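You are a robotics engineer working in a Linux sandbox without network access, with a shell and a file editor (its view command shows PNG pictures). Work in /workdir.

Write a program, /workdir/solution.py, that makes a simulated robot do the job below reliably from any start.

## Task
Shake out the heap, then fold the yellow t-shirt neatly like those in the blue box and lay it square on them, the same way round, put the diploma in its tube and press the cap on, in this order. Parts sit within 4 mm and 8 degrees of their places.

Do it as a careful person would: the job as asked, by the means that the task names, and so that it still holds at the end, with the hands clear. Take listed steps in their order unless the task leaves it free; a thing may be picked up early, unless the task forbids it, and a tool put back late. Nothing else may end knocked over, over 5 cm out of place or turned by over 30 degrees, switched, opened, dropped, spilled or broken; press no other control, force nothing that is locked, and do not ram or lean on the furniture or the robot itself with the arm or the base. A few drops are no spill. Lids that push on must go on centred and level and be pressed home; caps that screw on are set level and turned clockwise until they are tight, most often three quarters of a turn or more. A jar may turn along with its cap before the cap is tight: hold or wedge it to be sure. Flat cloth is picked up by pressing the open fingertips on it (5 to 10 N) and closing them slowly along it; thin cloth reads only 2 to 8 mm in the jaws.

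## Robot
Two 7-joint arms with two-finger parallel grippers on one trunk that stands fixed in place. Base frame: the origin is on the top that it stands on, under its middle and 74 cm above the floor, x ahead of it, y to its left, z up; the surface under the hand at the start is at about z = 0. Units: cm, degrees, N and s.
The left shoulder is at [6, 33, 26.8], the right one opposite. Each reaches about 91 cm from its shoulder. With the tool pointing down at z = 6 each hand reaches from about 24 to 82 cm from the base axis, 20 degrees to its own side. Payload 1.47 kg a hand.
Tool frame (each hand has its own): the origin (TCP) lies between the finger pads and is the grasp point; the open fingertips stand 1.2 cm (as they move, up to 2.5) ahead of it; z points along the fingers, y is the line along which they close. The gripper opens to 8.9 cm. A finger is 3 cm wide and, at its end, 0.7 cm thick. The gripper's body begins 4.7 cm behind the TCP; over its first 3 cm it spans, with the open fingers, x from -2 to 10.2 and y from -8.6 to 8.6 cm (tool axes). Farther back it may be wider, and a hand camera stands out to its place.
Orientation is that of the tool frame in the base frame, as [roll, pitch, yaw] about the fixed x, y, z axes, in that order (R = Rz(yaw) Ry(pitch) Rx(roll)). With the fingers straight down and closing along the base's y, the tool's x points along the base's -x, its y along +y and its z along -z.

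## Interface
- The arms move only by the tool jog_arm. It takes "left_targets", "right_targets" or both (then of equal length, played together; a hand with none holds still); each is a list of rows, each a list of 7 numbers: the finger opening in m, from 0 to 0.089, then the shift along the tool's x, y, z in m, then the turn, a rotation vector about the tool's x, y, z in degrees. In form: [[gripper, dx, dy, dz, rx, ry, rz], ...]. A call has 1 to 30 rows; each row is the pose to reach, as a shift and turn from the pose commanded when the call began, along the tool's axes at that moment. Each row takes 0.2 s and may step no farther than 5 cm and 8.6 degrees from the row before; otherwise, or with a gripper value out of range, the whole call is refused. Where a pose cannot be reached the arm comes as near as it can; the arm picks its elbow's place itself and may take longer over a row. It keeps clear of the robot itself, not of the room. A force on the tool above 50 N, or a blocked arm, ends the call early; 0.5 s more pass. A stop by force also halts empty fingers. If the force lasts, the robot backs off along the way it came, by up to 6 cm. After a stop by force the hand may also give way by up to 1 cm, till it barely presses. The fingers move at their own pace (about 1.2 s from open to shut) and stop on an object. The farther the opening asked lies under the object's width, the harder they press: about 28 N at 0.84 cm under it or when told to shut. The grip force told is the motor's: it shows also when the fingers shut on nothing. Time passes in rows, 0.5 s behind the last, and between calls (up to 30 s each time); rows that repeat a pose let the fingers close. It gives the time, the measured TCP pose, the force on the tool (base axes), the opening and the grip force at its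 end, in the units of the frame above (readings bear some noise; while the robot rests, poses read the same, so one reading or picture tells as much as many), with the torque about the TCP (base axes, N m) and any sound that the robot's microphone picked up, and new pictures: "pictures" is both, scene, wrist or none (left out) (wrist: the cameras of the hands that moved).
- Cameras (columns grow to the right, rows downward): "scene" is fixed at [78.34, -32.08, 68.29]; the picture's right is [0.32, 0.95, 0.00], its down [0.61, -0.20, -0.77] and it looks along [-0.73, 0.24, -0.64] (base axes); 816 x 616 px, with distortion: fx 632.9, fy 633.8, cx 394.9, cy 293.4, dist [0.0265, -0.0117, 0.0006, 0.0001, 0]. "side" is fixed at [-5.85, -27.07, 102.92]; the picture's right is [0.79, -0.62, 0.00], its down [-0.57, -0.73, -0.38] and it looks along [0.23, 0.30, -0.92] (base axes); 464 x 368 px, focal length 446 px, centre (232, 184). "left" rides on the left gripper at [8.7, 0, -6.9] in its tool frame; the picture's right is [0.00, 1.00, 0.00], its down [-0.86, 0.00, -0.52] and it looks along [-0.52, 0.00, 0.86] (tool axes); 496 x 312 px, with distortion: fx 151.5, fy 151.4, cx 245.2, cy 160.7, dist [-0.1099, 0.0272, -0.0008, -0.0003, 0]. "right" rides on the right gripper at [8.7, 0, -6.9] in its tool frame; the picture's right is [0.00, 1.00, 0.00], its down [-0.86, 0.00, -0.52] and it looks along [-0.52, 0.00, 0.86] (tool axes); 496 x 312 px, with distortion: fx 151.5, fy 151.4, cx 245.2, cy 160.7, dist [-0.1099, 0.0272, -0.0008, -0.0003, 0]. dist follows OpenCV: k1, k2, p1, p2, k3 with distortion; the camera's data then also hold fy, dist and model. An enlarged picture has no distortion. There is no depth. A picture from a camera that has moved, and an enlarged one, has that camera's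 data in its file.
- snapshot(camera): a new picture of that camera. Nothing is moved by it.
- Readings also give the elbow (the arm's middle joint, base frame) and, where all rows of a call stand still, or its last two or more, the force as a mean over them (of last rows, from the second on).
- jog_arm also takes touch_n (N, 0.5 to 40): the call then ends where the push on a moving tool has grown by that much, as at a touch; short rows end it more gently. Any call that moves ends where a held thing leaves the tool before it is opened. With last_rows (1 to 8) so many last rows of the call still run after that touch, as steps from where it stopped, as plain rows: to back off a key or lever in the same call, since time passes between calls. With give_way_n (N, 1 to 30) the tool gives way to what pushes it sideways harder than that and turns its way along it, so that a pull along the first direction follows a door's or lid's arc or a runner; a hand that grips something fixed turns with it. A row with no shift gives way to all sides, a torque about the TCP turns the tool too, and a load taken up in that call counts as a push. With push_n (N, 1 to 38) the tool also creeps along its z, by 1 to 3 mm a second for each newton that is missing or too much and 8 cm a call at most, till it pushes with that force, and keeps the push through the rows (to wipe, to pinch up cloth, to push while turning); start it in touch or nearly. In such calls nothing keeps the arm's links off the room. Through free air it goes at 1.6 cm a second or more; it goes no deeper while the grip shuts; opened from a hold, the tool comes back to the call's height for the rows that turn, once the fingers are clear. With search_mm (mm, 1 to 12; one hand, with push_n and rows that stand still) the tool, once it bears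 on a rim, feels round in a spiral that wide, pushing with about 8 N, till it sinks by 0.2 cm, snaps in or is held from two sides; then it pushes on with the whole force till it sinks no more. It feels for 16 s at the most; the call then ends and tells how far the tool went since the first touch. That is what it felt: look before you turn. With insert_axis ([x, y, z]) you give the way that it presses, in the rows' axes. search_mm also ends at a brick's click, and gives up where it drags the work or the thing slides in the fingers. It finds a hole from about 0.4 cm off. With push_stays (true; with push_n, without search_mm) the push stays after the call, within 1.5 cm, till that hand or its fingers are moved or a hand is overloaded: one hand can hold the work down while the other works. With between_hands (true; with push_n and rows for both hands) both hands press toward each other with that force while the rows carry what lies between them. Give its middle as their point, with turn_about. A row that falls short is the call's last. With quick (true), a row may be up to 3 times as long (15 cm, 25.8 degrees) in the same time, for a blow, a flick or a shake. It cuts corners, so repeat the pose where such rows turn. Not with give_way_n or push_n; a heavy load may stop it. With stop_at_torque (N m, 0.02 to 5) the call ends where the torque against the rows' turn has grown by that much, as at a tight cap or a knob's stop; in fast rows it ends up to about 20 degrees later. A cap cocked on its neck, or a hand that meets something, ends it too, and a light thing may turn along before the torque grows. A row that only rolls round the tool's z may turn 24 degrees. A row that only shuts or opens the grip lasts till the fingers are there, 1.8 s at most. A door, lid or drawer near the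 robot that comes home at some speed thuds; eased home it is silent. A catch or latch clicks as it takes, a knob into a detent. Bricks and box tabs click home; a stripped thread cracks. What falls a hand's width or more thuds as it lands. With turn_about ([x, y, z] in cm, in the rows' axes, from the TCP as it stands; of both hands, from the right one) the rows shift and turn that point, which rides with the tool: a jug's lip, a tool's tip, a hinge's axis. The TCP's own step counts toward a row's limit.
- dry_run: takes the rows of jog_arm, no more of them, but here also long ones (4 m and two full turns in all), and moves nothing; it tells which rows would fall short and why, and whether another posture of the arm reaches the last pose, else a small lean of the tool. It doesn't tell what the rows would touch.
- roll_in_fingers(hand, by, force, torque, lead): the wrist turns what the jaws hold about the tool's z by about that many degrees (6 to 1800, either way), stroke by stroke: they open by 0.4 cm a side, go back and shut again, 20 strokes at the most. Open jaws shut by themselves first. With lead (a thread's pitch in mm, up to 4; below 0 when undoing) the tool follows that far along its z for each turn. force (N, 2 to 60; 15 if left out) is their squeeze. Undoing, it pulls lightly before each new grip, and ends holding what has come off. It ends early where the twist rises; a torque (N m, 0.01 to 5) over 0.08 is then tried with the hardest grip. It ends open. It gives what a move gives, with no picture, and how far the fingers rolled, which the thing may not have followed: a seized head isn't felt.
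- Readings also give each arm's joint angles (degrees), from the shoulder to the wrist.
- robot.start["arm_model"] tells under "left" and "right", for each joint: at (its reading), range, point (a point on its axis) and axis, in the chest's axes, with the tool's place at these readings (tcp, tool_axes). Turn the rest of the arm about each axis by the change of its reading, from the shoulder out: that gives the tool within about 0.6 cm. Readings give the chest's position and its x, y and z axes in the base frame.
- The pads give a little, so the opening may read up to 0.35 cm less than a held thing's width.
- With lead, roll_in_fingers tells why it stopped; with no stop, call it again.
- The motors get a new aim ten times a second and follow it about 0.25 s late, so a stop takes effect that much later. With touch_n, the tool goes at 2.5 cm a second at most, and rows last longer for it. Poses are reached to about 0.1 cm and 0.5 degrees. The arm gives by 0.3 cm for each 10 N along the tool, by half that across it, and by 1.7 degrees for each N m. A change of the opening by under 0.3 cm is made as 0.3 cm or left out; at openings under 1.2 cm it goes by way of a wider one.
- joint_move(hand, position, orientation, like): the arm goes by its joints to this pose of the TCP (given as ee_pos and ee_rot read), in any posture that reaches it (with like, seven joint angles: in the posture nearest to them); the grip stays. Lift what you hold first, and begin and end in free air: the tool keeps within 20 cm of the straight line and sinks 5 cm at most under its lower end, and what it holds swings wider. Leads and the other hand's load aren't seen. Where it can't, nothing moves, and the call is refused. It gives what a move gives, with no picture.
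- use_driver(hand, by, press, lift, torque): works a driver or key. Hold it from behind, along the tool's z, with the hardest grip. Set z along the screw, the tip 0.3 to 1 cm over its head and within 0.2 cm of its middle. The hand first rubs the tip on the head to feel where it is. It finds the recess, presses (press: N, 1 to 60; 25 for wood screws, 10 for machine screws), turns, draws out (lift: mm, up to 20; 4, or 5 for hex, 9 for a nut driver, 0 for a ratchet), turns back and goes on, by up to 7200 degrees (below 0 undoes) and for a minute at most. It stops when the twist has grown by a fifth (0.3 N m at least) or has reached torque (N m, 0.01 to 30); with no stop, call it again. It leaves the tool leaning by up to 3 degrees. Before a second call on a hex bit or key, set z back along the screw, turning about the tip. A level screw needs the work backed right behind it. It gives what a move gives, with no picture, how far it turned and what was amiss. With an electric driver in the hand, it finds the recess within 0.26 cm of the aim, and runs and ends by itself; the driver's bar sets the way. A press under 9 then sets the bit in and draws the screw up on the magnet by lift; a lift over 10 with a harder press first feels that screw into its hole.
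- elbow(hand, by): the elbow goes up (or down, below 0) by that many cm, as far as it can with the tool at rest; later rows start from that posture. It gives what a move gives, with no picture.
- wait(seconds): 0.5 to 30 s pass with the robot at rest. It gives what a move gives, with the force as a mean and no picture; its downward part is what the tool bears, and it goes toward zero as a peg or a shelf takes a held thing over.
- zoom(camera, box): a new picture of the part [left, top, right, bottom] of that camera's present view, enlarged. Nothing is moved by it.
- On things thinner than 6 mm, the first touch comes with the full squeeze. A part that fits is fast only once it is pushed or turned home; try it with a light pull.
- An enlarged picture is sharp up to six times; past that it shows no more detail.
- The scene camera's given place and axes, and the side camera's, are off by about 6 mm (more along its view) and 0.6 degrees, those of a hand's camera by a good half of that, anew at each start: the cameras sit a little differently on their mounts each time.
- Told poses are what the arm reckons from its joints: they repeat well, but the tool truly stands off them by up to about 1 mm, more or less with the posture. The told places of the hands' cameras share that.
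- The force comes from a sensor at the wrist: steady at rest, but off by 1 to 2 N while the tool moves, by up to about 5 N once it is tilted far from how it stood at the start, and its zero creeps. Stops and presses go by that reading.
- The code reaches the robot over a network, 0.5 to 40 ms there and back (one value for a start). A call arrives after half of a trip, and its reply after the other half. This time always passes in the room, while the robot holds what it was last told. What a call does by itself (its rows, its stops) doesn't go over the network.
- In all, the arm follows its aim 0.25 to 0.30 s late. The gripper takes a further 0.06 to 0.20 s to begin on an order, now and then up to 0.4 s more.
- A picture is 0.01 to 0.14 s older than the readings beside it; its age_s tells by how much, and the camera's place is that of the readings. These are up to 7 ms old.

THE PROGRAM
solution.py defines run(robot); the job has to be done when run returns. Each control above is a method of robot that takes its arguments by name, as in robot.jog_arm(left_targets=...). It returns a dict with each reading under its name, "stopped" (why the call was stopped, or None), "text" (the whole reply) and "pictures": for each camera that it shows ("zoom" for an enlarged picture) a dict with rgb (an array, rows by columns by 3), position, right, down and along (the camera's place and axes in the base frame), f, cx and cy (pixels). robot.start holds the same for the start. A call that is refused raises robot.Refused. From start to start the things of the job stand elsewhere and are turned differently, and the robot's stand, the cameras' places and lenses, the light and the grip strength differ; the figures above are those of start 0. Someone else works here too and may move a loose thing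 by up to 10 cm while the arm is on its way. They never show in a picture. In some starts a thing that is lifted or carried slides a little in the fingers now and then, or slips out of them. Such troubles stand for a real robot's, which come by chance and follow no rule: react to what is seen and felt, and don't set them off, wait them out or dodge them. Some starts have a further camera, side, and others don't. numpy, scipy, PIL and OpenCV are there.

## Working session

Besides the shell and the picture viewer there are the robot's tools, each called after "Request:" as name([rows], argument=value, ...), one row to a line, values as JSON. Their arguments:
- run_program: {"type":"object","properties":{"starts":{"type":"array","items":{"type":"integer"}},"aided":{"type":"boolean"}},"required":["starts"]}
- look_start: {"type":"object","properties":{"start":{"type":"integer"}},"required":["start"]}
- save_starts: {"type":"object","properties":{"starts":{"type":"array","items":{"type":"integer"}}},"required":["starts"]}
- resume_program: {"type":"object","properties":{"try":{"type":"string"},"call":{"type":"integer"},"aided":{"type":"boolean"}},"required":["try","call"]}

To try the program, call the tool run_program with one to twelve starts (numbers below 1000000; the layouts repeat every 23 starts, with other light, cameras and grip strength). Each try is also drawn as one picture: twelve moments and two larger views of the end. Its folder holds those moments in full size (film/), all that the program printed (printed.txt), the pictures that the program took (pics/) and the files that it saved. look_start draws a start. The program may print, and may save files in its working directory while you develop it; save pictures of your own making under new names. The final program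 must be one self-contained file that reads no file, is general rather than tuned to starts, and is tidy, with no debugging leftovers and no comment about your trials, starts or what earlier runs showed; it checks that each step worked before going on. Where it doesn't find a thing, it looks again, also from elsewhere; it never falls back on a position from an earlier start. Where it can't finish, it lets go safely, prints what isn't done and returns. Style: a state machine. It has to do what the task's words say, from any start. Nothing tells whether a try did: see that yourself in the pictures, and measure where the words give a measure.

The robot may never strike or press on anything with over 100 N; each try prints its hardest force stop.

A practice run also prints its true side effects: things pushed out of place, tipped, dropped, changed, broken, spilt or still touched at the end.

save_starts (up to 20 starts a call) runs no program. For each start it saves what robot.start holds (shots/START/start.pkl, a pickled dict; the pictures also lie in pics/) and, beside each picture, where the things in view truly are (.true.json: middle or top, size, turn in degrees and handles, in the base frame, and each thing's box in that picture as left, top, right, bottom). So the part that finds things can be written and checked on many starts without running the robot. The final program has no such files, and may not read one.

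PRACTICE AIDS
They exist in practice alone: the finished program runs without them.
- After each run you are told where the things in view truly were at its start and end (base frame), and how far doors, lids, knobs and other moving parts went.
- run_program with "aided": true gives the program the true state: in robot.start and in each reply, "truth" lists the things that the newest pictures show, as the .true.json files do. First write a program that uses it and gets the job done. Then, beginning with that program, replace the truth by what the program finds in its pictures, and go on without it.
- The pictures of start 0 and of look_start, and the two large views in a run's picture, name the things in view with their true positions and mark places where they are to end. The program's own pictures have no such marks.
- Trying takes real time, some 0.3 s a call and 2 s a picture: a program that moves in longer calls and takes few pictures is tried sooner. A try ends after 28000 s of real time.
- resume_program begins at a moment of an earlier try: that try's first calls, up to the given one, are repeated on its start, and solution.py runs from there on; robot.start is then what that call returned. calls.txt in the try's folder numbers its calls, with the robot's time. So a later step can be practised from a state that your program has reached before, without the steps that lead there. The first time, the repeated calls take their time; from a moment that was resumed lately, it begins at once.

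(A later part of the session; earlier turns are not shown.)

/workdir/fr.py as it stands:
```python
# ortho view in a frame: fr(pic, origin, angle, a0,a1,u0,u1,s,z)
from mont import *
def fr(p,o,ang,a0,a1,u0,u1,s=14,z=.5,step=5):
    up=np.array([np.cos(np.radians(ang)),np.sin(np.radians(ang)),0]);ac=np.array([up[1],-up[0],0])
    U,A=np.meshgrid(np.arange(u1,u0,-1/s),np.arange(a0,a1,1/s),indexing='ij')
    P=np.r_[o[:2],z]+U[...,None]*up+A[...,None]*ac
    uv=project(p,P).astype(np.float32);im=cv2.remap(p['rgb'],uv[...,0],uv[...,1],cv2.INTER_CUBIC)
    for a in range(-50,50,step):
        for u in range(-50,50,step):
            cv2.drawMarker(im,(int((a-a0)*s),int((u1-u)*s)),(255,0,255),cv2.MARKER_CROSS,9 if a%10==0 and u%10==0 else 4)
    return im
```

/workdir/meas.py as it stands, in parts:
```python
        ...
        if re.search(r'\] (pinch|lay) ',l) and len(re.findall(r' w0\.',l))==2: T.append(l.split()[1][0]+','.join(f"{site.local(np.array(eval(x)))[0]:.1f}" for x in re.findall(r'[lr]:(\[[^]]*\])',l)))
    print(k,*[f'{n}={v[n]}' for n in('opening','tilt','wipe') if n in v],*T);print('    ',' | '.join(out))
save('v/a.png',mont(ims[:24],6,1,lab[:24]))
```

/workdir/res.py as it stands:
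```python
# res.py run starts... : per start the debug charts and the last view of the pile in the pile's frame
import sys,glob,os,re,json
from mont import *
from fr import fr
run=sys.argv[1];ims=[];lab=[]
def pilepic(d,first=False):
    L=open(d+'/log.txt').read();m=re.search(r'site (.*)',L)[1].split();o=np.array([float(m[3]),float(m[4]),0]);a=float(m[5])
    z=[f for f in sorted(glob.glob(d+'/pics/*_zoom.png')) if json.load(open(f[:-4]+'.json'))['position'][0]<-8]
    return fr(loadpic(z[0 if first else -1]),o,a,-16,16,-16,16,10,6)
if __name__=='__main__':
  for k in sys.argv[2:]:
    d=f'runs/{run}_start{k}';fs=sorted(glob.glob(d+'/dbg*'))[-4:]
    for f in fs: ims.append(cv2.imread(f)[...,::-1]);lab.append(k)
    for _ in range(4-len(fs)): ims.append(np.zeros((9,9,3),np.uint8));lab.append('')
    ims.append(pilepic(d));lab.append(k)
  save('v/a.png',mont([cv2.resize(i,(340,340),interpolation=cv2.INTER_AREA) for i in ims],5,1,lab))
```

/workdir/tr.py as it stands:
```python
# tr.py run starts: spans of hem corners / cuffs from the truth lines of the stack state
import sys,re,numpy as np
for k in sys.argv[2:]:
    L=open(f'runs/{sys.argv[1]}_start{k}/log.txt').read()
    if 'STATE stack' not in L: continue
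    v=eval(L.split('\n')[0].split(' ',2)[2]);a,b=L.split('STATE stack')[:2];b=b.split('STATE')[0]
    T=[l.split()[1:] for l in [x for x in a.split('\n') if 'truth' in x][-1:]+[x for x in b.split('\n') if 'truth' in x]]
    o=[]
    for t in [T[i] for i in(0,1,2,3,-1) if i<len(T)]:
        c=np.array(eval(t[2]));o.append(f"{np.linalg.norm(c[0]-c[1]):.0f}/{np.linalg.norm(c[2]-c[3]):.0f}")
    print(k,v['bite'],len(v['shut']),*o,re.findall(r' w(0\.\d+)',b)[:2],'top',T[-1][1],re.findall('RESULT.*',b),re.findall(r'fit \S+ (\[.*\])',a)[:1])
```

Request:
run_program(starts=[0,1,2,4,5,6,7,9,12,13,15,16], aided=true)

```text
start 0: the program ran to its end; ended at 313 s after 148 calls; force stops 0; side effects: none; picture: runs/015_start0/film.png
truly, at the start (base frame, cm): yellow t-shirt middle [17.8, -11.0, 3.2], its own corners (two of the hem, then the upper outer ends) [[9.9, -11.5, 0.2], [17.1, -10.6, 0.1], [22.7, -20.8, 0.1], [12.3, -3.3, 0.1]], the middle of its top edge [26.2, -13.2, 0.5], 20% lying open; rolled diploma middle [41.0, -18.4, 8.0], turned 0.0 degrees; gold tube cap middle [41.0, -26.9, 1.6], turned 0.0 degrees; blue diploma tube middle [41.0, -9.9, 8.5], turned 0.0 degrees; diploma board middle [41.0, -17.9, 2.3], turned 0.0 degrees
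truly, at the end (base frame, cm): yellow t-shirt middle [-23.9, -10.8, 5.7], its own corners (two of the hem, then the upper outer ends) [[-36.8, -10.5, 4.2], [-24.5, 0.0, 5.1], [-24.7, -7.1, 6.6], [-30.4, -6.8, 5.9]], the middle of its top edge [-25.3, 0.9, 5.0], 33% lying open; rolled diploma middle [41.1, -9.9, 8.4], turned 0.0 degrees; gold tube cap middle [41.0, -9.9, 16.1], turned 0.0 degrees; blue diploma tube middle [41.0, -9.9, 8.5], turned 0.0 degrees; diploma board middle [41.0, -17.9, 2.3], turned 0.0 degrees; tea towel middle [34.3, 29.1, 2.5], its own corners [[36.4, 26.7, 0.2], [31.9, 42.9, 0.0], [39.8, 34.5, 0.1], [38.8, 14.9, 0.1]], 17% lying open

start 1: the program ran to its end; ended at 43 s after 18 calls; force stops 0; side effects: leavers tee is still touched; picture: runs/015_start1/film.png
truly, at the start (base frame, cm): yellow t-shirt middle [17.2, -12.8, 3.2], its own corners (two of the hem, then the upper outer ends) [[25.1, -12.4, 0.2], [17.9, -13.3, 0.1], [12.2, -3.0, 0.1], [22.7, -20.5, 0.1]], the middle of its top edge [8.8, -10.6, 0.5], 20% lying open; rolled diploma middle [41.0, -18.4, 8.0], turned 0.0 degrees; gold tube cap middle [41.0, -26.9, 1.6], turned 0.0 degrees; blue diploma tube middle [41.0, -9.9, 8.5], turned 0.0 degrees; diploma board middle [41.0, -17.9, 2.3], turned 0.0 degrees
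truly, at the end (base frame, cm): yellow t-shirt middle [17.7, -12.8, 2.5], its own corners (two of the hem, then the upper outer ends) [[25.2, -12.3, 0.2], [18.0, -13.0, 0.2], [11.6, -3.5, 0.1], [22.7, -20.6, 0.1]], the middle of its top edge [8.7, -10.6, 0.5], 20% lying open; rolled diploma middle [41.0, -18.4, 8.0], turned 0.0 degrees; gold tube cap middle [41.0, -26.9, 1.6], turned 0.0 degrees; diploma board middle [41.0, -17.9, 2.3], turned 0.0 degrees; blue diploma tube middle [41.0, -9.9, 8.5], turned 0.0 degrees; folded yellow t-shirt middle [-23.8, -12.5, 3.5], turned 23.0 degrees; folded yellow t-shirt middle [-24.0, -11.9, 1.4], turned 22.0 degrees; blue shirt box middle [-24.1, -12.2, 1.8], turned 23.0 degrees; tea towel middle [34.2, 29.2, 2.6], its own corners [[36.4, 26.7, 0.2], [31.9, 42.9, 0.0], [39.6, 35.1, 1.2], [39.0, 15.2, 0.1]], 17% lying open
Refused('the controller broke the call off; the robot may have moved')

start 2: the program ran to its end; ended at 296 s after 149 calls; force stops 0; side effects: none; picture: runs/015_start2/film.png
truly, at the start (base frame, cm): yellow t-shirt middle [17.2, -12.8, 3.2], its own corners (two of the hem, then the upper outer ends) [[25.1, -12.4, 0.2], [17.9, -13.3, 0.1], [12.2, -3.0, 0.1], [22.7, -20.5, 0.1]], the middle of its top edge [8.8, -10.6, 0.5], 20% lying open; rolled diploma middle [41.0, -18.4, 8.0], turned 0.0 degrees; gold tube cap middle [41.0, -26.9, 1.6], turned 0.0 degrees; blue diploma tube middle [41.0, -9.9, 8.5], turned 0.0 degrees; diploma board middle [41.0, -17.9, 2.3], turned 0.0 degrees
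truly, at the end (base frame, cm): yellow t-shirt middle [-24.4, -17.8, 6.0], its own corners (two of the hem, then the upper outer ends) [[-28.7, -10.5, 7.4], [-25.5, -7.4, 5.8], [-26.5, -15.3, 6.7], [-24.2, -13.2, 7.2]], the middle of its top edge [-28.2, -8.5, 5.5], 27% lying open; rolled diploma middle [41.0, -9.9, 8.4], turned 0.0 degrees; gold tube cap middle [41.0, -9.9, 16.1], turned 0.0 degrees; blue diploma tube middle [41.0, -9.9, 8.5], turned 0.0 degrees; diploma board middle [41.0, -17.9, 2.3], turned 0.0 degrees; tea towel middle [34.2, 29.2, 2.5], its own corners [[36.4, 26.7, 0.2], [31.9, 42.9, 0.0], [39.7, 34.9, 0.9], [38.9, 15.0, 0.1]], 17% lying open

start 4: the program ran to its end; ended at 365 s after 172 calls; force stops 0; side effects: none; picture: runs/015_start4/film.png
truly, at the start (base frame, cm): yellow t-shirt middle [17.8, -11.0, 3.2], its own corners (two of the hem, then the upper outer ends) [[9.9, -11.5, 0.2], [17.1, -10.6, 0.1], [22.7, -20.8, 0.1], [12.3, -3.3, 0.1]], the middle of its top edge [26.2, -13.2, 0.5], 20% lying open; rolled diploma middle [41.0, -18.4, 8.0], turned 0.0 degrees; gold tube cap middle [41.0, -26.9, 1.6], turned 0.0 degrees; blue diploma tube middle [41.0, -9.9, 8.5], turned 0.0 degrees; diploma board middle [41.0, -17.9, 2.3], turned 0.0 degrees
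truly, at the end (base frame, cm): yellow t-shirt middle [-23.2, -14.8, 5.9], its own corners (two of the hem, then the upper outer ends) [[-33.5, -9.6, 5.7], [-20.5, -6.7, 5.5], [-23.5, -8.6, 5.5], [-25.1, -12.8, 5.5]], the middle of its top edge [-27.5, -4.3, 7.7], 29% lying open; rolled diploma middle [41.2, -9.8, 8.4], turned 1.0 degrees; gold tube cap middle [41.1, -9.8, 16.1], turned 0.0 degrees; blue diploma tube middle [41.1, -9.8, 8.5], turned 0.0 degrees; diploma board middle [41.1, -17.8, 2.3], turned 0.0 degrees; tea towel middle [34.2, 29.2, 2.5], its own corners [[36.4, 26.7, 0.2], [31.9, 42.9, 0.0], [39.7, 34.9, 0.8], [38.9, 15.0, 0.1]], 17% lying open

start 5: the program ran to its end; ended at 305 s after 130 calls; force stops 0; side effects: leavers cap is still touched; picture: runs/015_start5/film.png
truly, at the start (base frame, cm): yellow t-shirt middle [17.8, -11.0, 3.2], its own corners (two of the hem, then the upper outer ends) [[9.9, -11.5, 0.2], [17.1, -10.6, 0.1], [22.7, -20.8, 0.1], [12.3, -3.3, 0.1]], the middle of its top edge [26.2, -13.2, 0.5], 20% lying open; rolled diploma middle [41.0, -18.4, 8.0], turned 0.0 degrees; gold tube cap middle [41.0, -26.9, 1.6], turned 0.0 degrees; blue diploma tube middle [41.0, -9.9, 8.5], turned 0.0 degrees; diploma board middle [41.0, -17.9, 2.3], turned 0.0 degrees
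truly, at the end (base frame, cm): yellow t-shirt middle [-23.8, -19.0, 6.4], its own corners (two of the hem, then the upper outer ends) [[-35.1, -14.0, 5.7], [-21.8, -9.9, 6.4], [-24.0, -18.5, 6.8], [-26.9, -11.8, 5.2]], the middle of its top edge [-22.3, -7.4, 5.2], 27% lying open; rolled diploma middle [41.0, -10.0, 8.4], turned 0.0 degrees; gold tube cap middle [41.0, -26.8, 1.6], turned 0.0 degrees; diploma board middle [41.0, -17.9, 2.3], turned 0.0 degrees; blue diploma tube middle [41.0, -9.9, 8.5], turned 0.0 degrees; tea towel middle [34.2, 29.2, 2.6], its own corners [[36.4, 26.7, 0.2], [31.9, 42.9, 0.0], [39.6, 35.1, 0.8], [39.0, 14.9, 0.1]], 17% lying open

start 6: the program ran to its end; ended at 327 s after 149 calls; force stops 0; side effects: none; picture: runs/015_start6/film.png
truly, at the start (base frame, cm): yellow t-shirt middle [17.2, -12.8, 3.2], its own corners (two of the hem, then the upper outer ends) [[25.1, -12.4, 0.2], [17.9, -13.3, 0.1], [12.2, -3.0, 0.1], [22.7, -20.5, 0.1]], the middle of its top edge [8.8, -10.6, 0.5], 20% lying open; rolled diploma middle [41.0, -18.4, 8.0], turned 0.0 degrees; gold tube cap middle [41.0, -26.9, 1.6], turned 0.0 degrees; blue diploma tube middle [41.0, -9.9, 8.5], turned 0.0 degrees; diploma board middle [41.0, -17.9, 2.3], turned 0.0 degrees
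truly, at the end (base frame, cm): yellow t-shirt middle [-27.3, -16.7, 6.0], its own corners (two of the hem, then the upper outer ends) [[-32.3, -6.5, 5.5], [-20.6, -10.8, 6.6], [-21.9, -12.5, 6.6], [-25.9, -12.0, 6.5]], the middle of its top edge [-25.1, -6.0, 4.7], 28% lying open; rolled diploma middle [41.1, -9.8, 8.4], turned 0.0 degrees; gold tube cap middle [41.0, -9.9, 16.1], turned 0.0 degrees; blue diploma tube middle [41.0, -9.9, 8.5], turned -1.0 degrees; diploma board middle [41.0, -17.9, 2.3], turned 0.0 degrees; tea towel middle [34.2, 29.2, 2.5], its own corners [[36.4, 26.7, 0.2], [31.9, 42.9, 0.0], [39.7, 34.3, 0.1], [38.8, 14.9, 0.1]], 17% lying open

start 7: the program ran to its end; ended at 299 s after 150 calls; force stops 0; side effects: none; picture: runs/015_start7/film.png
truly, at the start (base frame, cm): yellow t-shirt middle [17.8, -11.0, 3.2], its own corners (two of the hem, then the upper outer ends) [[9.9, -11.5, 0.2], [17.1, -10.6, 0.1], [22.7, -20.8, 0.1], [12.3, -3.3, 0.1]], the middle of its top edge [26.2, -13.2, 0.5], 20% lying open; rolled diploma middle [41.0, -18.4, 8.0], turned 0.0 degrees; gold tube cap middle [41.0, -26.9, 1.6], turned 0.0 degrees; blue diploma tube middle [41.0, -9.9, 8.5], turned 0.0 degrees; diploma board middle [41.0, -17.9, 2.3], turned 0.0 degrees
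truly, at the end (base frame, cm): yellow t-shirt middle [-24.3, -15.6, 6.1], its own corners (two of the hem, then the upper outer ends) [[-31.7, -9.1, 6.3], [-18.8, -9.9, 5.2], [-22.7, -11.9, 6.7], [-25.3, -9.8, 5.7]], the middle of its top edge [-21.8, -5.3, 4.9], 30% lying open; rolled diploma middle [40.9, -9.9, 8.4], turned 0.0 degrees; gold tube cap middle [41.1, -9.9, 16.1], turned 0.0 degrees; blue diploma tube middle [41.0, -9.9, 8.5], turned 0.0 degrees; diploma board middle [41.0, -17.9, 2.3], turned 0.0 degrees; tea towel middle [34.2, 29.2, 2.6], its own corners [[36.4, 26.7, 0.2], [31.9, 42.9, 0.0], [39.7, 35.1, 1.1], [39.1, 15.3, 0.1]], 17% lying open

start 9: the program ran to its end; ended at 286 s after 151 calls; force stops 0; side effects: none; picture: runs/015_start9/film.png
truly, at the start (base frame, cm): yellow t-shirt middle [17.2, -12.8, 3.2], its own corners (two of the hem, then the upper outer ends) [[25.1, -12.4, 0.2], [17.9, -13.3, 0.1], [12.2, -3.0, 0.1], [22.7, -20.5, 0.1]], the middle of its top edge [8.8, -10.6, 0.5], 20% lying open; rolled diploma middle [41.0, -18.4, 8.0], turned 0.0 degrees; gold tube cap middle [41.0, -26.9, 1.6], turned 0.0 degrees; blue diploma tube middle [41.0, -9.9, 8.5], turned 0.0 degrees; diploma board middle [41.0, -17.9, 2.3], turned 0.0 degrees; tea towel middle [34.2, 29.2, 2.6], its own corners [[36.4, 26.7, 0.2], [31.9, 42.9, 0.0], [39.6, 35.1, 1.2], [39.0, 15.2, 0.1]], 17% lying open
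truly, at the end (base frame, cm): yellow t-shirt middle [-23.5, -15.4, 5.9], its own corners (two of the hem, then the upper outer ends) [[-28.4, -7.7, 5.6], [-19.0, -7.7, 6.2], [-22.8, -12.7, 7.6], [-24.4, -8.5, 6.0]], the middle of its top edge [-18.8, -4.9, 5.2], 30% lying open; rolled diploma middle [41.1, -10.0, 8.4], turned 0.0 degrees; gold tube cap middle [41.0, -9.9, 16.1], turned 0.0 degrees; blue diploma tube middle [41.0, -9.9, 8.5], turned 0.0 degrees; diploma board middle [41.0, -17.9, 2.3], turned 0.0 degrees; tea towel middle [34.2, 29.2, 2.5], its own corners [[36.4, 26.7, 0.2], [31.9, 42.9, 0.0], [39.7, 35.0, 1.0], [38.9, 15.0, 0.1]], 17% lying open

start 12: the program ran to its end; ended at 316 s after 147 calls; force stops 0; side effects: none; picture: runs/015_start12/film.png
truly, at the start (base frame, cm): yellow t-shirt middle [17.2, -12.8, 3.2], its own corners (two of the hem, then the upper outer ends) [[25.1, -12.4, 0.2], [17.9, -13.3, 0.1], [12.2, -3.0, 0.1], [22.7, -20.5, 0.1]], the middle of its top edge [8.8, -10.6, 0.5], 20% lying open; rolled diploma middle [41.0, -18.4, 8.0], turned 0.0 degrees; gold tube cap middle [41.0, -26.9, 1.6], turned 0.0 degrees; blue diploma tube middle [41.0, -9.9, 8.5], turned 0.0 degrees; diploma board middle [41.0, -17.9, 2.3], turned 0.0 degrees
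truly, at the end (base frame, cm): yellow t-shirt middle [-25.4, -19.2, 6.0], its own corners (two of the hem, then the upper outer ends) [[-26.8, -9.1, 5.5], [-20.0, -12.4, 5.6], [-23.6, -16.3, 5.6], [-23.0, -15.0, 6.9]], the middle of its top edge [-20.7, -9.4, 4.7], 28% lying open; rolled diploma middle [40.9, -9.9, 8.4], turned -19.0 degrees; gold tube cap middle [41.0, -10.0, 16.1], turned 0.0 degrees; blue diploma tube middle [41.0, -10.0, 8.5], turned 0.0 degrees; diploma board middle [41.0, -17.9, 2.3], turned 0.0 degrees; tea towel middle [34.2, 29.2, 2.5], its own corners [[36.4, 26.7, 0.2], [31.9, 42.9, 0.0], [39.7, 34.9, 1.1], [38.9, 14.9, 0.1]], 17% lying open

start 13: the program ran to its end; ended at 289 s after 143 calls; force stops 0; side effects: none; picture: runs/015_start13/film.png
truly, at the start (base frame, cm): yellow t-shirt middle [17.2, -12.8, 3.2], its own corners (two of the hem, then the upper outer ends) [[25.1, -12.4, 0.2], [17.9, -13.3, 0.1], [12.2, -3.0, 0.1], [22.7, -20.5, 0.1]], the middle of its top edge [8.8, -10.6, 0.5], 20% lying open; rolled diploma middle [41.0, -18.4, 8.0], turned 0.0 degrees; gold tube cap middle [41.0, -26.9, 1.6], turned 0.0 degrees; blue diploma tube middle [41.0, -9.9, 8.5], turned 0.0 degrees; diploma board middle [41.0, -17.9, 2.3], turned 0.0 degrees
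truly, at the end (base frame, cm): yellow t-shirt middle [-25.7, -16.2, 6.3], its own corners (two of the hem, then the upper outer ends) [[-37.4, -13.4, 6.1], [-25.3, -11.5, 6.0], [-23.3, -12.3, 5.8], [-27.1, -10.0, 4.8]], the middle of its top edge [-24.7, -3.8, 4.8], 29% lying open; rolled diploma middle [41.2, -9.9, 8.4], turned 0.0 degrees; gold tube cap middle [41.1, -9.9, 16.1], turned 0.0 degrees; blue diploma tube middle [41.1, -9.9, 8.5], turned 0.0 degrees; diploma board middle [41.0, -17.9, 2.3], turned 0.0 degrees; tea towel middle [34.2, 29.2, 2.5], its own corners [[36.4, 26.7, 0.2], [31.9, 42.9, 0.0], [39.7, 34.9, 0.9], [39.0, 15.0, 0.1]], 17% lying open

start 15: the program ran to its end; ended at 318 s after 154 calls; force stops 0; side effects: none; picture: runs/015_start15/film.png
truly, at the start (base frame, cm): yellow t-shirt middle [17.8, -11.0, 3.2], its own corners (two of the hem, then the upper outer ends) [[9.9, -11.5, 0.2], [17.1, -10.6, 0.1], [22.7, -20.8, 0.1], [12.3, -3.3, 0.1]], the middle of its top edge [26.2, -13.2, 0.5], 20% lying open; rolled diploma middle [41.0, -18.4, 8.0], turned 0.0 degrees; gold tube cap middle [41.0, -26.9, 1.6], turned 0.0 degrees; blue diploma tube middle [41.0, -9.9, 8.5], turned 0.0 degrees; diploma board middle [41.0, -17.9, 2.3], turned 0.0 degrees
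truly, at the end (base frame, cm): yellow t-shirt middle [-22.9, -15.4, 6.0], its own corners (two of the hem, then the upper outer ends) [[-34.6, -9.4, 2.4], [-19.5, -9.3, 5.2], [-20.8, -6.9, 4.7], [-25.1, -14.4, 5.1]], the middle of its top edge [-28.9, -6.6, 4.7], 29% lying open; rolled diploma middle [41.1, -9.9, 8.4], turned 0.0 degrees; gold tube cap middle [41.1, -9.9, 16.1], turned 0.0 degrees; blue diploma tube middle [41.1, -9.9, 8.5], turned 0.0 degrees; diploma board middle [41.0, -17.9, 2.3], turned 0.0 degrees; tea towel middle [34.2, 29.2, 2.6], its own corners [[36.4, 26.7, 0.2], [31.9, 42.9, 0.0], [39.7, 35.0, 0.8], [39.0, 15.0, 0.1]], 17% lying open

start 16: the program ran to its end; ended at 305 s after 153 calls; force stops 0; side effects: none; picture: runs/015_start16/film.png
truly, at the start (base frame, cm): yellow t-shirt middle [17.2, -12.8, 3.2], its own corners (two of the hem, then the upper outer ends) [[25.1, -12.4, 0.2], [17.9, -13.3, 0.1], [12.2, -3.0, 0.1], [22.7, -20.5, 0.1]], the middle of its top edge [8.8, -10.6, 0.5], 20% lying open; rolled diploma middle [41.0, -18.4, 8.0], turned 0.0 degrees; gold tube cap middle [41.0, -26.9, 1.6], turned 0.0 degrees; blue diploma tube middle [41.0, -9.9, 8.5], turned 0.0 degrees; diploma board middle [41.0, -17.9, 2.3], turned 0.0 degrees
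truly, at the end (base frame, cm): yellow t-shirt middle [-25.6, -17.6, 6.0], its own corners (two of the hem, then the upper outer ends) [[-32.8, -7.7, 4.2], [-22.7, -15.2, 4.7], [-23.0, -14.3, 7.3], [-25.7, -10.0, 4.7]], the middle of its top edge [-20.0, -7.0, 5.6], 30% lying open; rolled diploma middle [41.1, -10.0, 8.4], turned 0.0 degrees; gold tube cap middle [41.0, -10.0, 16.1], turned 0.0 degrees; blue diploma tube middle [41.0, -10.0, 8.5], turned 0.0 degrees; diploma board middle [41.0, -17.9, 2.3], turned 0.0 degrees; tea towel middle [34.2, 29.2, 2.5], its own corners [[36.4, 26.7, 0.2], [31.9, 42.9, 0.0], [39.7, 35.0, 1.1], [39.0, 15.0, 0.1]], 17% lying open
```

```bash
cd /workdir; grep -H EXC runs/015_*/log.txt | cut -c1-250; tail -4 runs/015_start1/log.txt | cut -c1-200; tail -2 runs/015_start1/calls.txt | cut -c1-300;  tail -5 runs/015_start5/log.txt | cut -c1-200; python tr.py 015 0 2 4 5 6 7 9 12 13 15 16; for k in 0 2 4 5 6 7 9 12 13 15 16; do echo $k $(grep -E "away|spin" runs/015_start$k/log.txt); done; python res.py 015 0 2 6 9 12
```

```text
runs/015_start0/log.txt:EXC stack stopped in row 2 (right hand): the held thing left the tool; the commanded pose is now the measured one
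runs/015_start1/log.txt:EXC Refused('the controller broke the call off; the robot may have moved') [('shake_out', 1087), ('hold_up', 988), ('pinch', 969), ('play', 515), ('call', 67), ('_answer', 53)]
runs/015_start13/log.txt:EXC stack stopped in row 2 (right hand): the held thing left the tool; the commanded pose is now the measured one
runs/015_start5/log.txt:EXC stack no clear way for the arms
runs/015_start5/log.txt:EXC put_cap_on no clear way for the arms
runs/015_start6/log.txt:EXC stack stopped in row 2 (right hand): the held thing left the tool; the commanded pose is now the measured one
   truth 0.2 11.1 [[25.1,-12.4,0.2],[17.9,-13.3,0.1],[12.2,-3.0,0.1],[22.7,-20.5,0.1]] [8.8,-10.6,0.5] [[24.2,-22.8,0.4],[27.3,-18.0,0.4],[12.4,-1.1,0.8],[7.3,-8.4,0.2]]
[26.7|64] pinch r:[24.0,-10.1,40.1] [90,0,-15] F[-0.1,0.1,-0.2] w8.89 <0 2.5>  
[30.2|103] pinch l:[12.4,-3.8,0.8] [-8,16,-2] F[-0.6,-0.1,0.2] w3.98 r:[22.5,-20.1,1.0] [29,14,8] F[-0.7,-0.5,1.2] w4.02   
EXC Refused('the controller broke the call off; the robot may have moved') [('shake_out', 1087), ('hold_up', 988), ('pinch', 969), ('play', 515), ('call', 67), ('_answer', 53)]
16 26.7 s elbow
17 30.2 s jog_arm
[302.2|2571] hover r:[40.9,-26.8,1.0] [0,0,0] F[0.5,-0.2,-0.3] w6.05   
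[304.0|2575] put_cap_on r:[40.9,-26.8,1.0] [0,0,0] F[0.1,-0.2,0.5] w4.36   
   refused [{'r': [41.0, -27.0, 19.0]}, {'r': [41.0, -10.0, 19.0]}, {'r': [41.0, -10.0, 18.0]}]
EXC put_cap_on no clear way for the arms
[305.4|2578] run l:[44.0,21.8,28.0] [30,0,0] F[-0.2,0.0,0.0] w4.00 r:[40.9,-26.8,1.0] [0,0,0] F[0.3,-0.4,-0.4] w4.36 <0 0.4>  
0 7 10 8/2 9/2 15/6 15/7 16/6 ['0.63', '0.67'] top 8.5 [] ['[ 0.6  0.3 90. ]']
2 8.5 10 7/4 8/4 4/3 5/3 5/3 ['0.76', '0.80'] top 8.8 ['RESULT [-0.5  0.7  0.3 19.4 22.8]'] ['[-0.7  1.4 90.3]']
4 8.5 10 12/3 12/3 11/5 9/4 13/4 ['0.85', '0.82'] top 9.4 ['RESULT [-0.5  0.8  0.9 19.5 22.4]'] ['[ 1.7  0.5 91.6]']
5 7 10 9/3 10/3 12/7 12/7 14/7 ['0.73', '0.64'] top 9.6 [] ['[ 1.7  1.  93.4]']
6 7 10 8/4 7/4 10/4 9/4 13/4 ['0.72', '0.72'] top 8.6 [] ['[ 0.7  0.7 90.7]']
7 8.5 10 12/5 12/5 12/4 12/4 13/3 ['0.72', '0.76'] top 8.6 ['RESULT [ 0.1  0.5  0.2 20.7 23.1]'] ['[ 0.2 -0.7 91.9]']
9 8.5 10 11/4 10/4 9/5 8/5 9/5 ['0.84', '0.65'] top 8.5 ['RESULT [-0.2  0.3 91.5 20.9 22.2]'] ['[ 0.2  0.1 90.1]']
12 7 10 8/2 8/2 7/3 4/3 8/2 ['0.72', '0.72'] top 8.4 ['RESULT [ 0.1 -0.3 -1.6 19.7 22.9]'] ['[ 0.7  0.5 93.8]']
13 7 10 8/3 8/3 8/3 8/2 12/5 ['0.72', '0.72'] top 9.5 [] ['[ 1.1  0.5 91.2]']
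15 8.5 10 20/9 21/9 16/9 16/8 15/9 ['0.76', '0.80'] top 8.9 ['RESULT [ -0.3   0.3 -90.6  21.1  22.7]'] ['[ 1.  -0.2 98.3]']
16 8.5 10 9/3 8/3 10/4 11/5 13/6 ['0.76', '0.71'] top 9.2 ['RESULT [-0.6  0.9  2.  19.8 22.5]'] ['[ 0.5 -0.3 92. ]']
0 away False spin 90
2 away False spin -90
4 away False spin 90 spin -90
5 away False spin 90
6 away False spin -90
7 away False spin 90
9 away False spin -90
12 away False spin -90
13 away False spin -90
15 away False spin 90
16 away False spin -90
```

View /workdir/v/a.png

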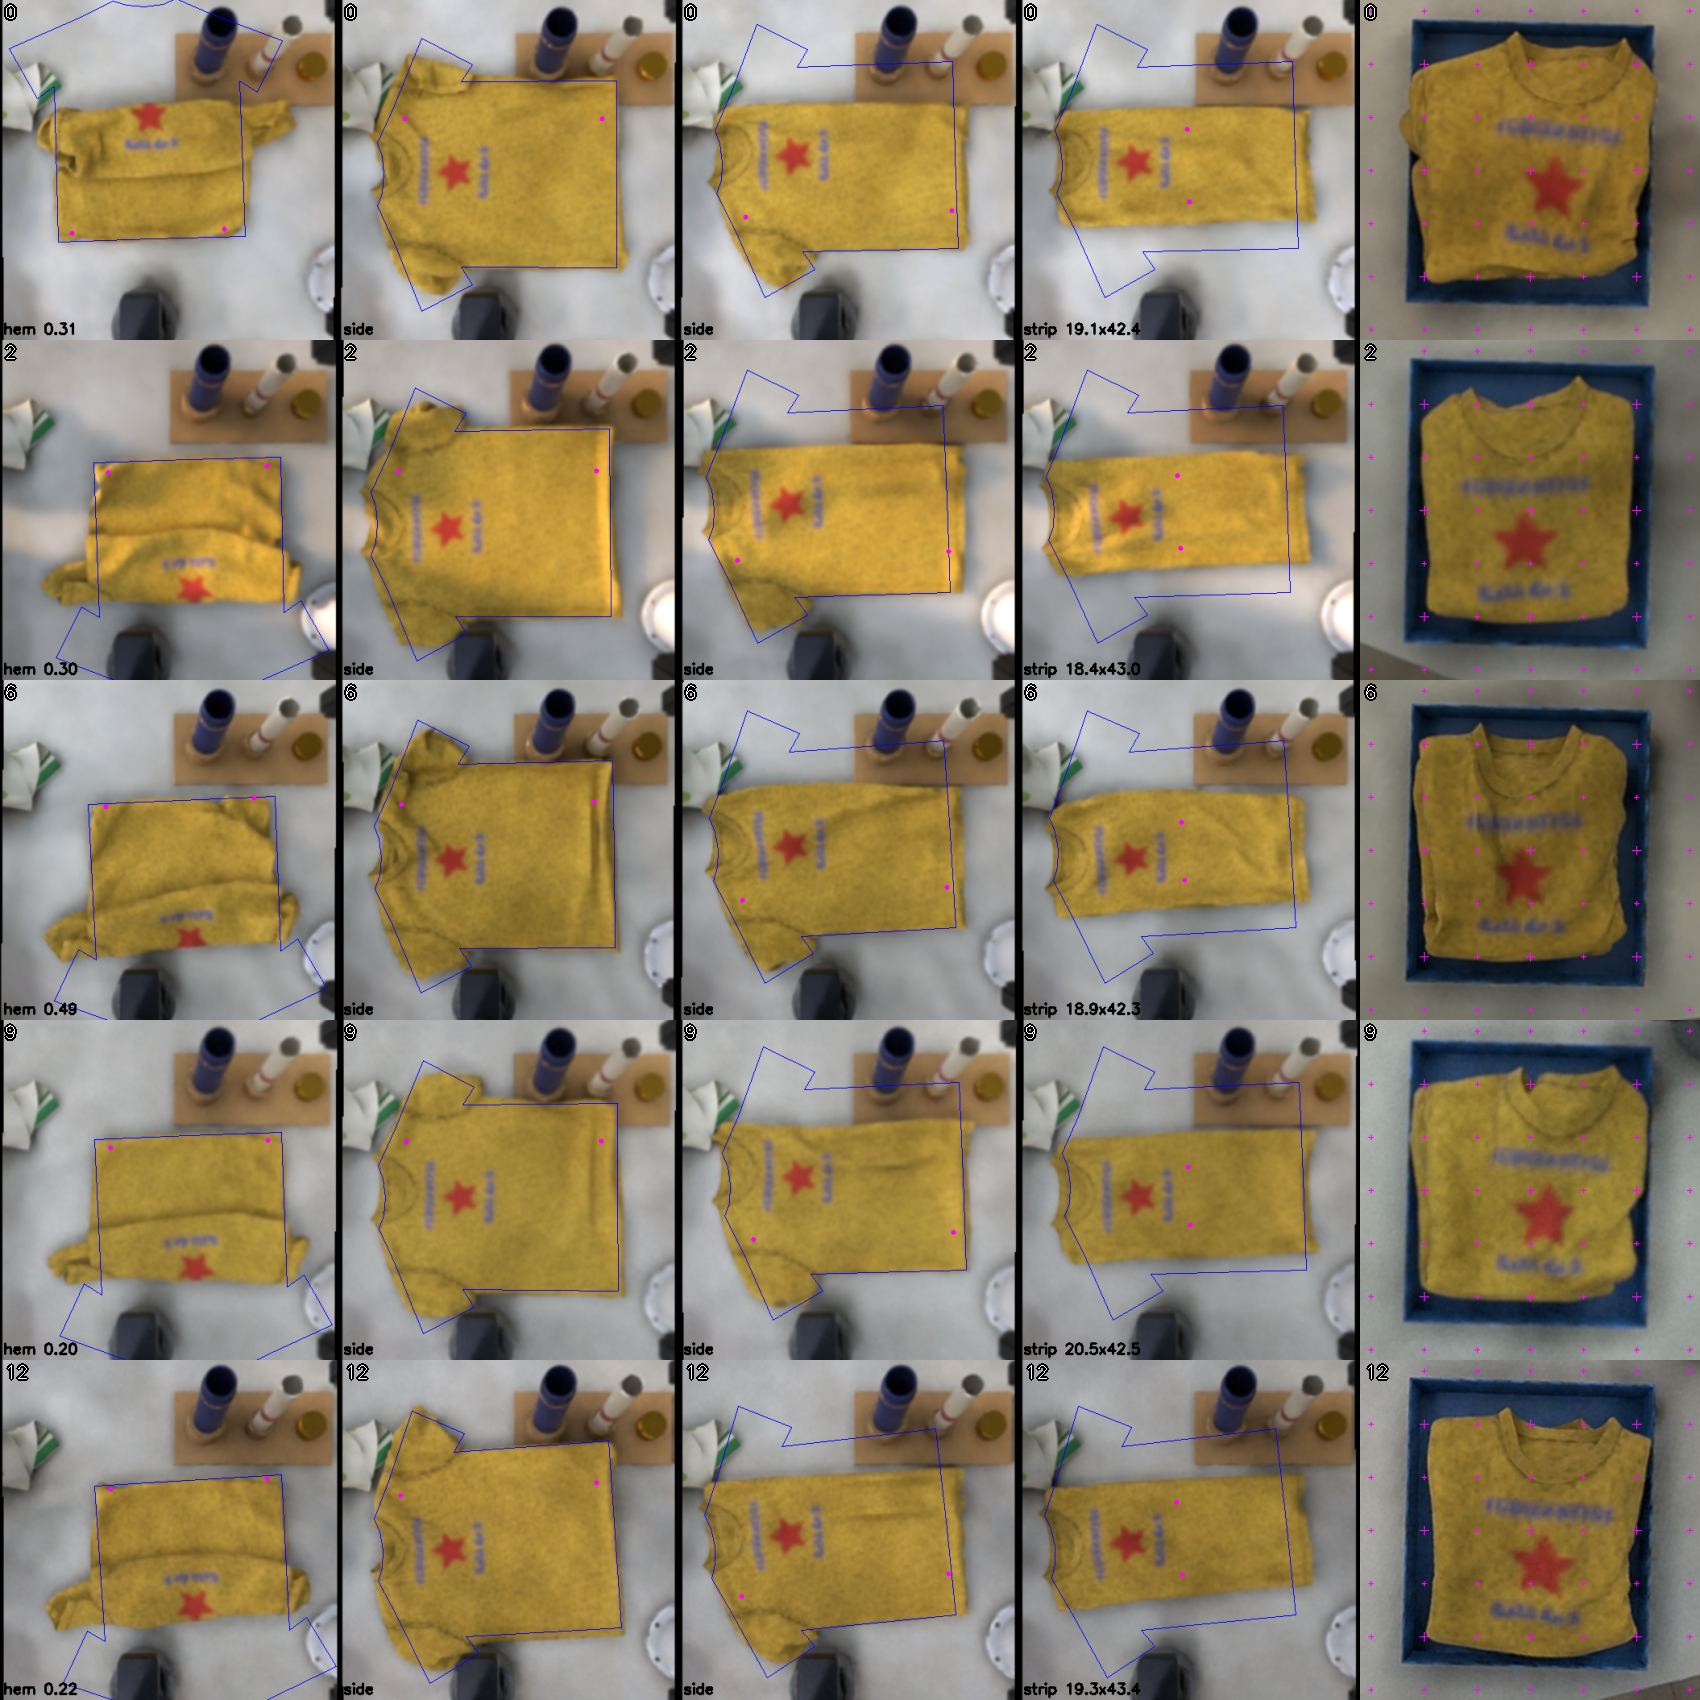

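```bash
cd /workdir && sed -i "s/for n in('opening','tilt','wipe')/for n in('line','excess','half')/" meas.py && python meas.py 015 0 2 4 5 6 7 9 12 13 15 16; for k in 0 2 4 5 6 7 9 12 13 15 16; do echo $k $(head -1 runs/015_start$k/log.txt | grep -oE "'hem': \([^)]*\)|'path': \[\([^)]*\)") $(awk '/STATE stack/,/STATE insert/' runs/015_start$k/log.txt | grep truth | tail -n +4| awk '{print $3}'); done; python res.py 015 4 5 7 15 13 16
```

```text
0 line=9.2 excess=(1, 0) half=6 p11.6,9.6 l12.7,11.0 p-4.4,-5.1 l-4.6,-5.4
     *2.3,26.9 -14.5:17.2 -14.2:17.5 -17.0:22.1 top40.6 | *5.1,26.9 -11.3:12.9 -11.0:13.3 -15.0:13.7 top41.2 | *4.0,26.9 -6.5:12.3 -6.6:12.5 -6.3:12.7 top40.8
2 line=8.7 excess=(2, 1) half=6 p9.7,8.3 l11.6,10.1 p-4.8,-5.2 l-6.0,-6.4
     *-0.3,28.3 -16.1:15.9 -15.8:16.1 -19.4:20.1 top42.4 | *3.7,28.0 -12.1:12.9 -11.6:12.9 -16.7:13.3 top42.3 | *1.7,28.2 -7.1:11.1 -7.0:11.3 -7.1:11.5 top42.2
4 line=9.2 excess=(2, 2) half=4.8 p12.0,9.9 l13.7,12.9 p-2.0,-2.8 l-4.1,-4.8
     *3.3,30.1 -13.3:17.1 -12.8:17.1 -14.5:21.1 top39.8 | *5.8,29.6 -8.9:15.5 -9.2:15.5 -12.3:15.3 top41.5 | *3.1,29.9 -5.7:13.5 -5.2:13.9 -4.9:13.3 top42.1
5 line=9.2 excess=(1, 0) half=6 p11.0,9.8 l11.7,11.9 p-3.7,-4.8 l-3.8,-4.9
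     *2.2,27.2 -14.5:17.5 -14.0:17.7 -16.3:20.9 top42.1 | *5.4,27.5 -10.7:14.0 -10.6:13.3 -14.8:13.5 top41.9 | *4.4,27.7 -5.7:13.4 -5.4:12.9 -5.1:12.7 top41.7
6 line=8.7 excess=(1, 1) half=4.8 p11.0,9.7 l11.8,10.5 p-5.0,-4.5 l-6.2,-5.7
     *1.1,27.5 -14.7:17.0 -14.2:16.7 -18.1:21.3 top41.1 | *3.3,27.6 -11.3:12.5 -11.4:13.3 -16.7:13.5 top41.6 | *1.3,27.4 -7.1:10.9 -7.2:11.9 -7.5:12.1 top41.6
7 line=9.2 excess=(2, 1) half=6 p10.2,9.5 l12.1,11.3 p-7.2,-5.2 l-8.4,-6.1
     *0.9,27.6 -14.9:15.9 -14.8:15.9 -21.4:19.3 top39.0 | *3.8,27.8 -11.9:12.9 -12.0:13.3 -18.2:13.9 top40.4 | *1.5,28.1 -7.9:12.1 -8.0:12.3 -9.5:11.9 top40.7
9 line=9.2 excess=(2, 2) half=4.8 p11.1,9.5 l13.3,11.5 p-4.8,-5.6 l-7.0,-7.6
     *1.5,26.1 -15.5:16.7 -14.8:17.3 -17.8:20.5 top40.7 | *4.8,26.1 -11.7:13.4 -11.2:12.8 -15.5:13.9 top40.4 | *1.6,26.4 -8.9:11.5 -8.8:11.9 -8.7:11.5 top40.7
12 line=8.7 excess=(1, 0) half=6 p9.1,9.6 l9.9,10.3 p-7.7,-5.7 l-7.7,-5.9
     *-0.6,27.9 -15.9:16.3 -16.0:15.9 -19.8:23.1 top40.8 | *1.8,28.1 -12.9:11.5 -13.2:11.5 -18.2:11.5 top42.3 | *0.7,28.1 -7.9:10.7 -8.6:10.7 -9.3:10.5 top42.3
13 line=9.2 excess=(1, 1) half=4.8 p11.7,9.8 l12.5,11.4 p-3.7,-4.4 l-4.8,-5.4
     *1.7,26.9 -14.5:17.2 -14.0:17.3 -17.6:20.9 top41.3 | *5.2,26.3 -10.5:14.0 -10.2:13.5 -14.6:13.5 top40.1 | *3.3,26.3 -7.3:11.7 -7.0:12.1 -6.1:12.3 top40.1
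15 line=9.2 excess=(2, 1) half=6 p7.3,10.1 l9.1,12.1 p-8.9,-5.1 l-10.0,-6.2
     *-4.3,26.2 -14.7:15.7 -15.8:13.9 -15.2:18.5 top39.4 | *-1.5,26.6 -12.3:13.7 -14.4:11.9 -14.2:10.5 top40.2 | *-2.8,26.0 -7.5:12.3 -8.6:11.5 -11.1:9.3 top39.7
16 line=8.7 excess=(2, 2) half=4.8 p9.9,9.1 l11.9,11.3 p-4.8,-4.2 l-7.0,-6.1
     *1.1,26.1 -14.7:16.1 -14.6:16.1 -16.7:19.3 top39.3 | *4.2,26.1 -11.1:13.4 -11.0:13.1 -14.8:13.1 top40.3 | *0.9,26.2 -7.7:11.1 -8.2:11.5 -8.7:10.9 top40.4
0 'hem': (1.2, 3.6) 'path': [(7, 7, 8) 8.5 8.6 8.6 8.5 8.5
2 'hem': (1.2, 3) 'path': [(8, 6, 10) 9.5 9.0 9.0 8.9 8.8 8.8 8.8 8.8
4 'hem': (0.5, 3.4) 'path': [(7, 7, 8) 9.4 9.4 9.4 9.4 9.4 9.4 9.4 9.4
5 'hem': (1.2, 3.6) 'path': [(8, 6, 10) 9.9 9.6 9.6
6 'hem': (0.2, 3) 'path': [(7, 7, 8) 9.1 8.6 8.6 8.6 8.6
7 'hem': (0.2, 3) 'path': [(8, 6, 10) 10.0 8.9 8.9 8.6 8.6 8.6 8.6 8.6
9 'hem': (1.2, 3.6) 'path': [(8, 6, 10) 9.6 9.3 9.3 8.9 8.7 8.5 8.5 8.5
12 'hem': (0.5, 3.4) 'path': [(7, 7, 8) 9.9 8.6 8.6 8.5 8.5 8.4 8.4 8.4
13 'hem': (1.2, 3) 'path': [(8, 6, 10) 9.4 9.5 9.5
15 'hem': (1, 3) 'path': [(7, 7, 8) 9.7 9.1 9.1 9.0 9.0 8.9 8.9 8.9
16 'hem': (1.2, 3.6) 'path': [(8, 6, 10) 9.5 9.4 9.4 9.3 9.3 9.2 9.2 9.2
```

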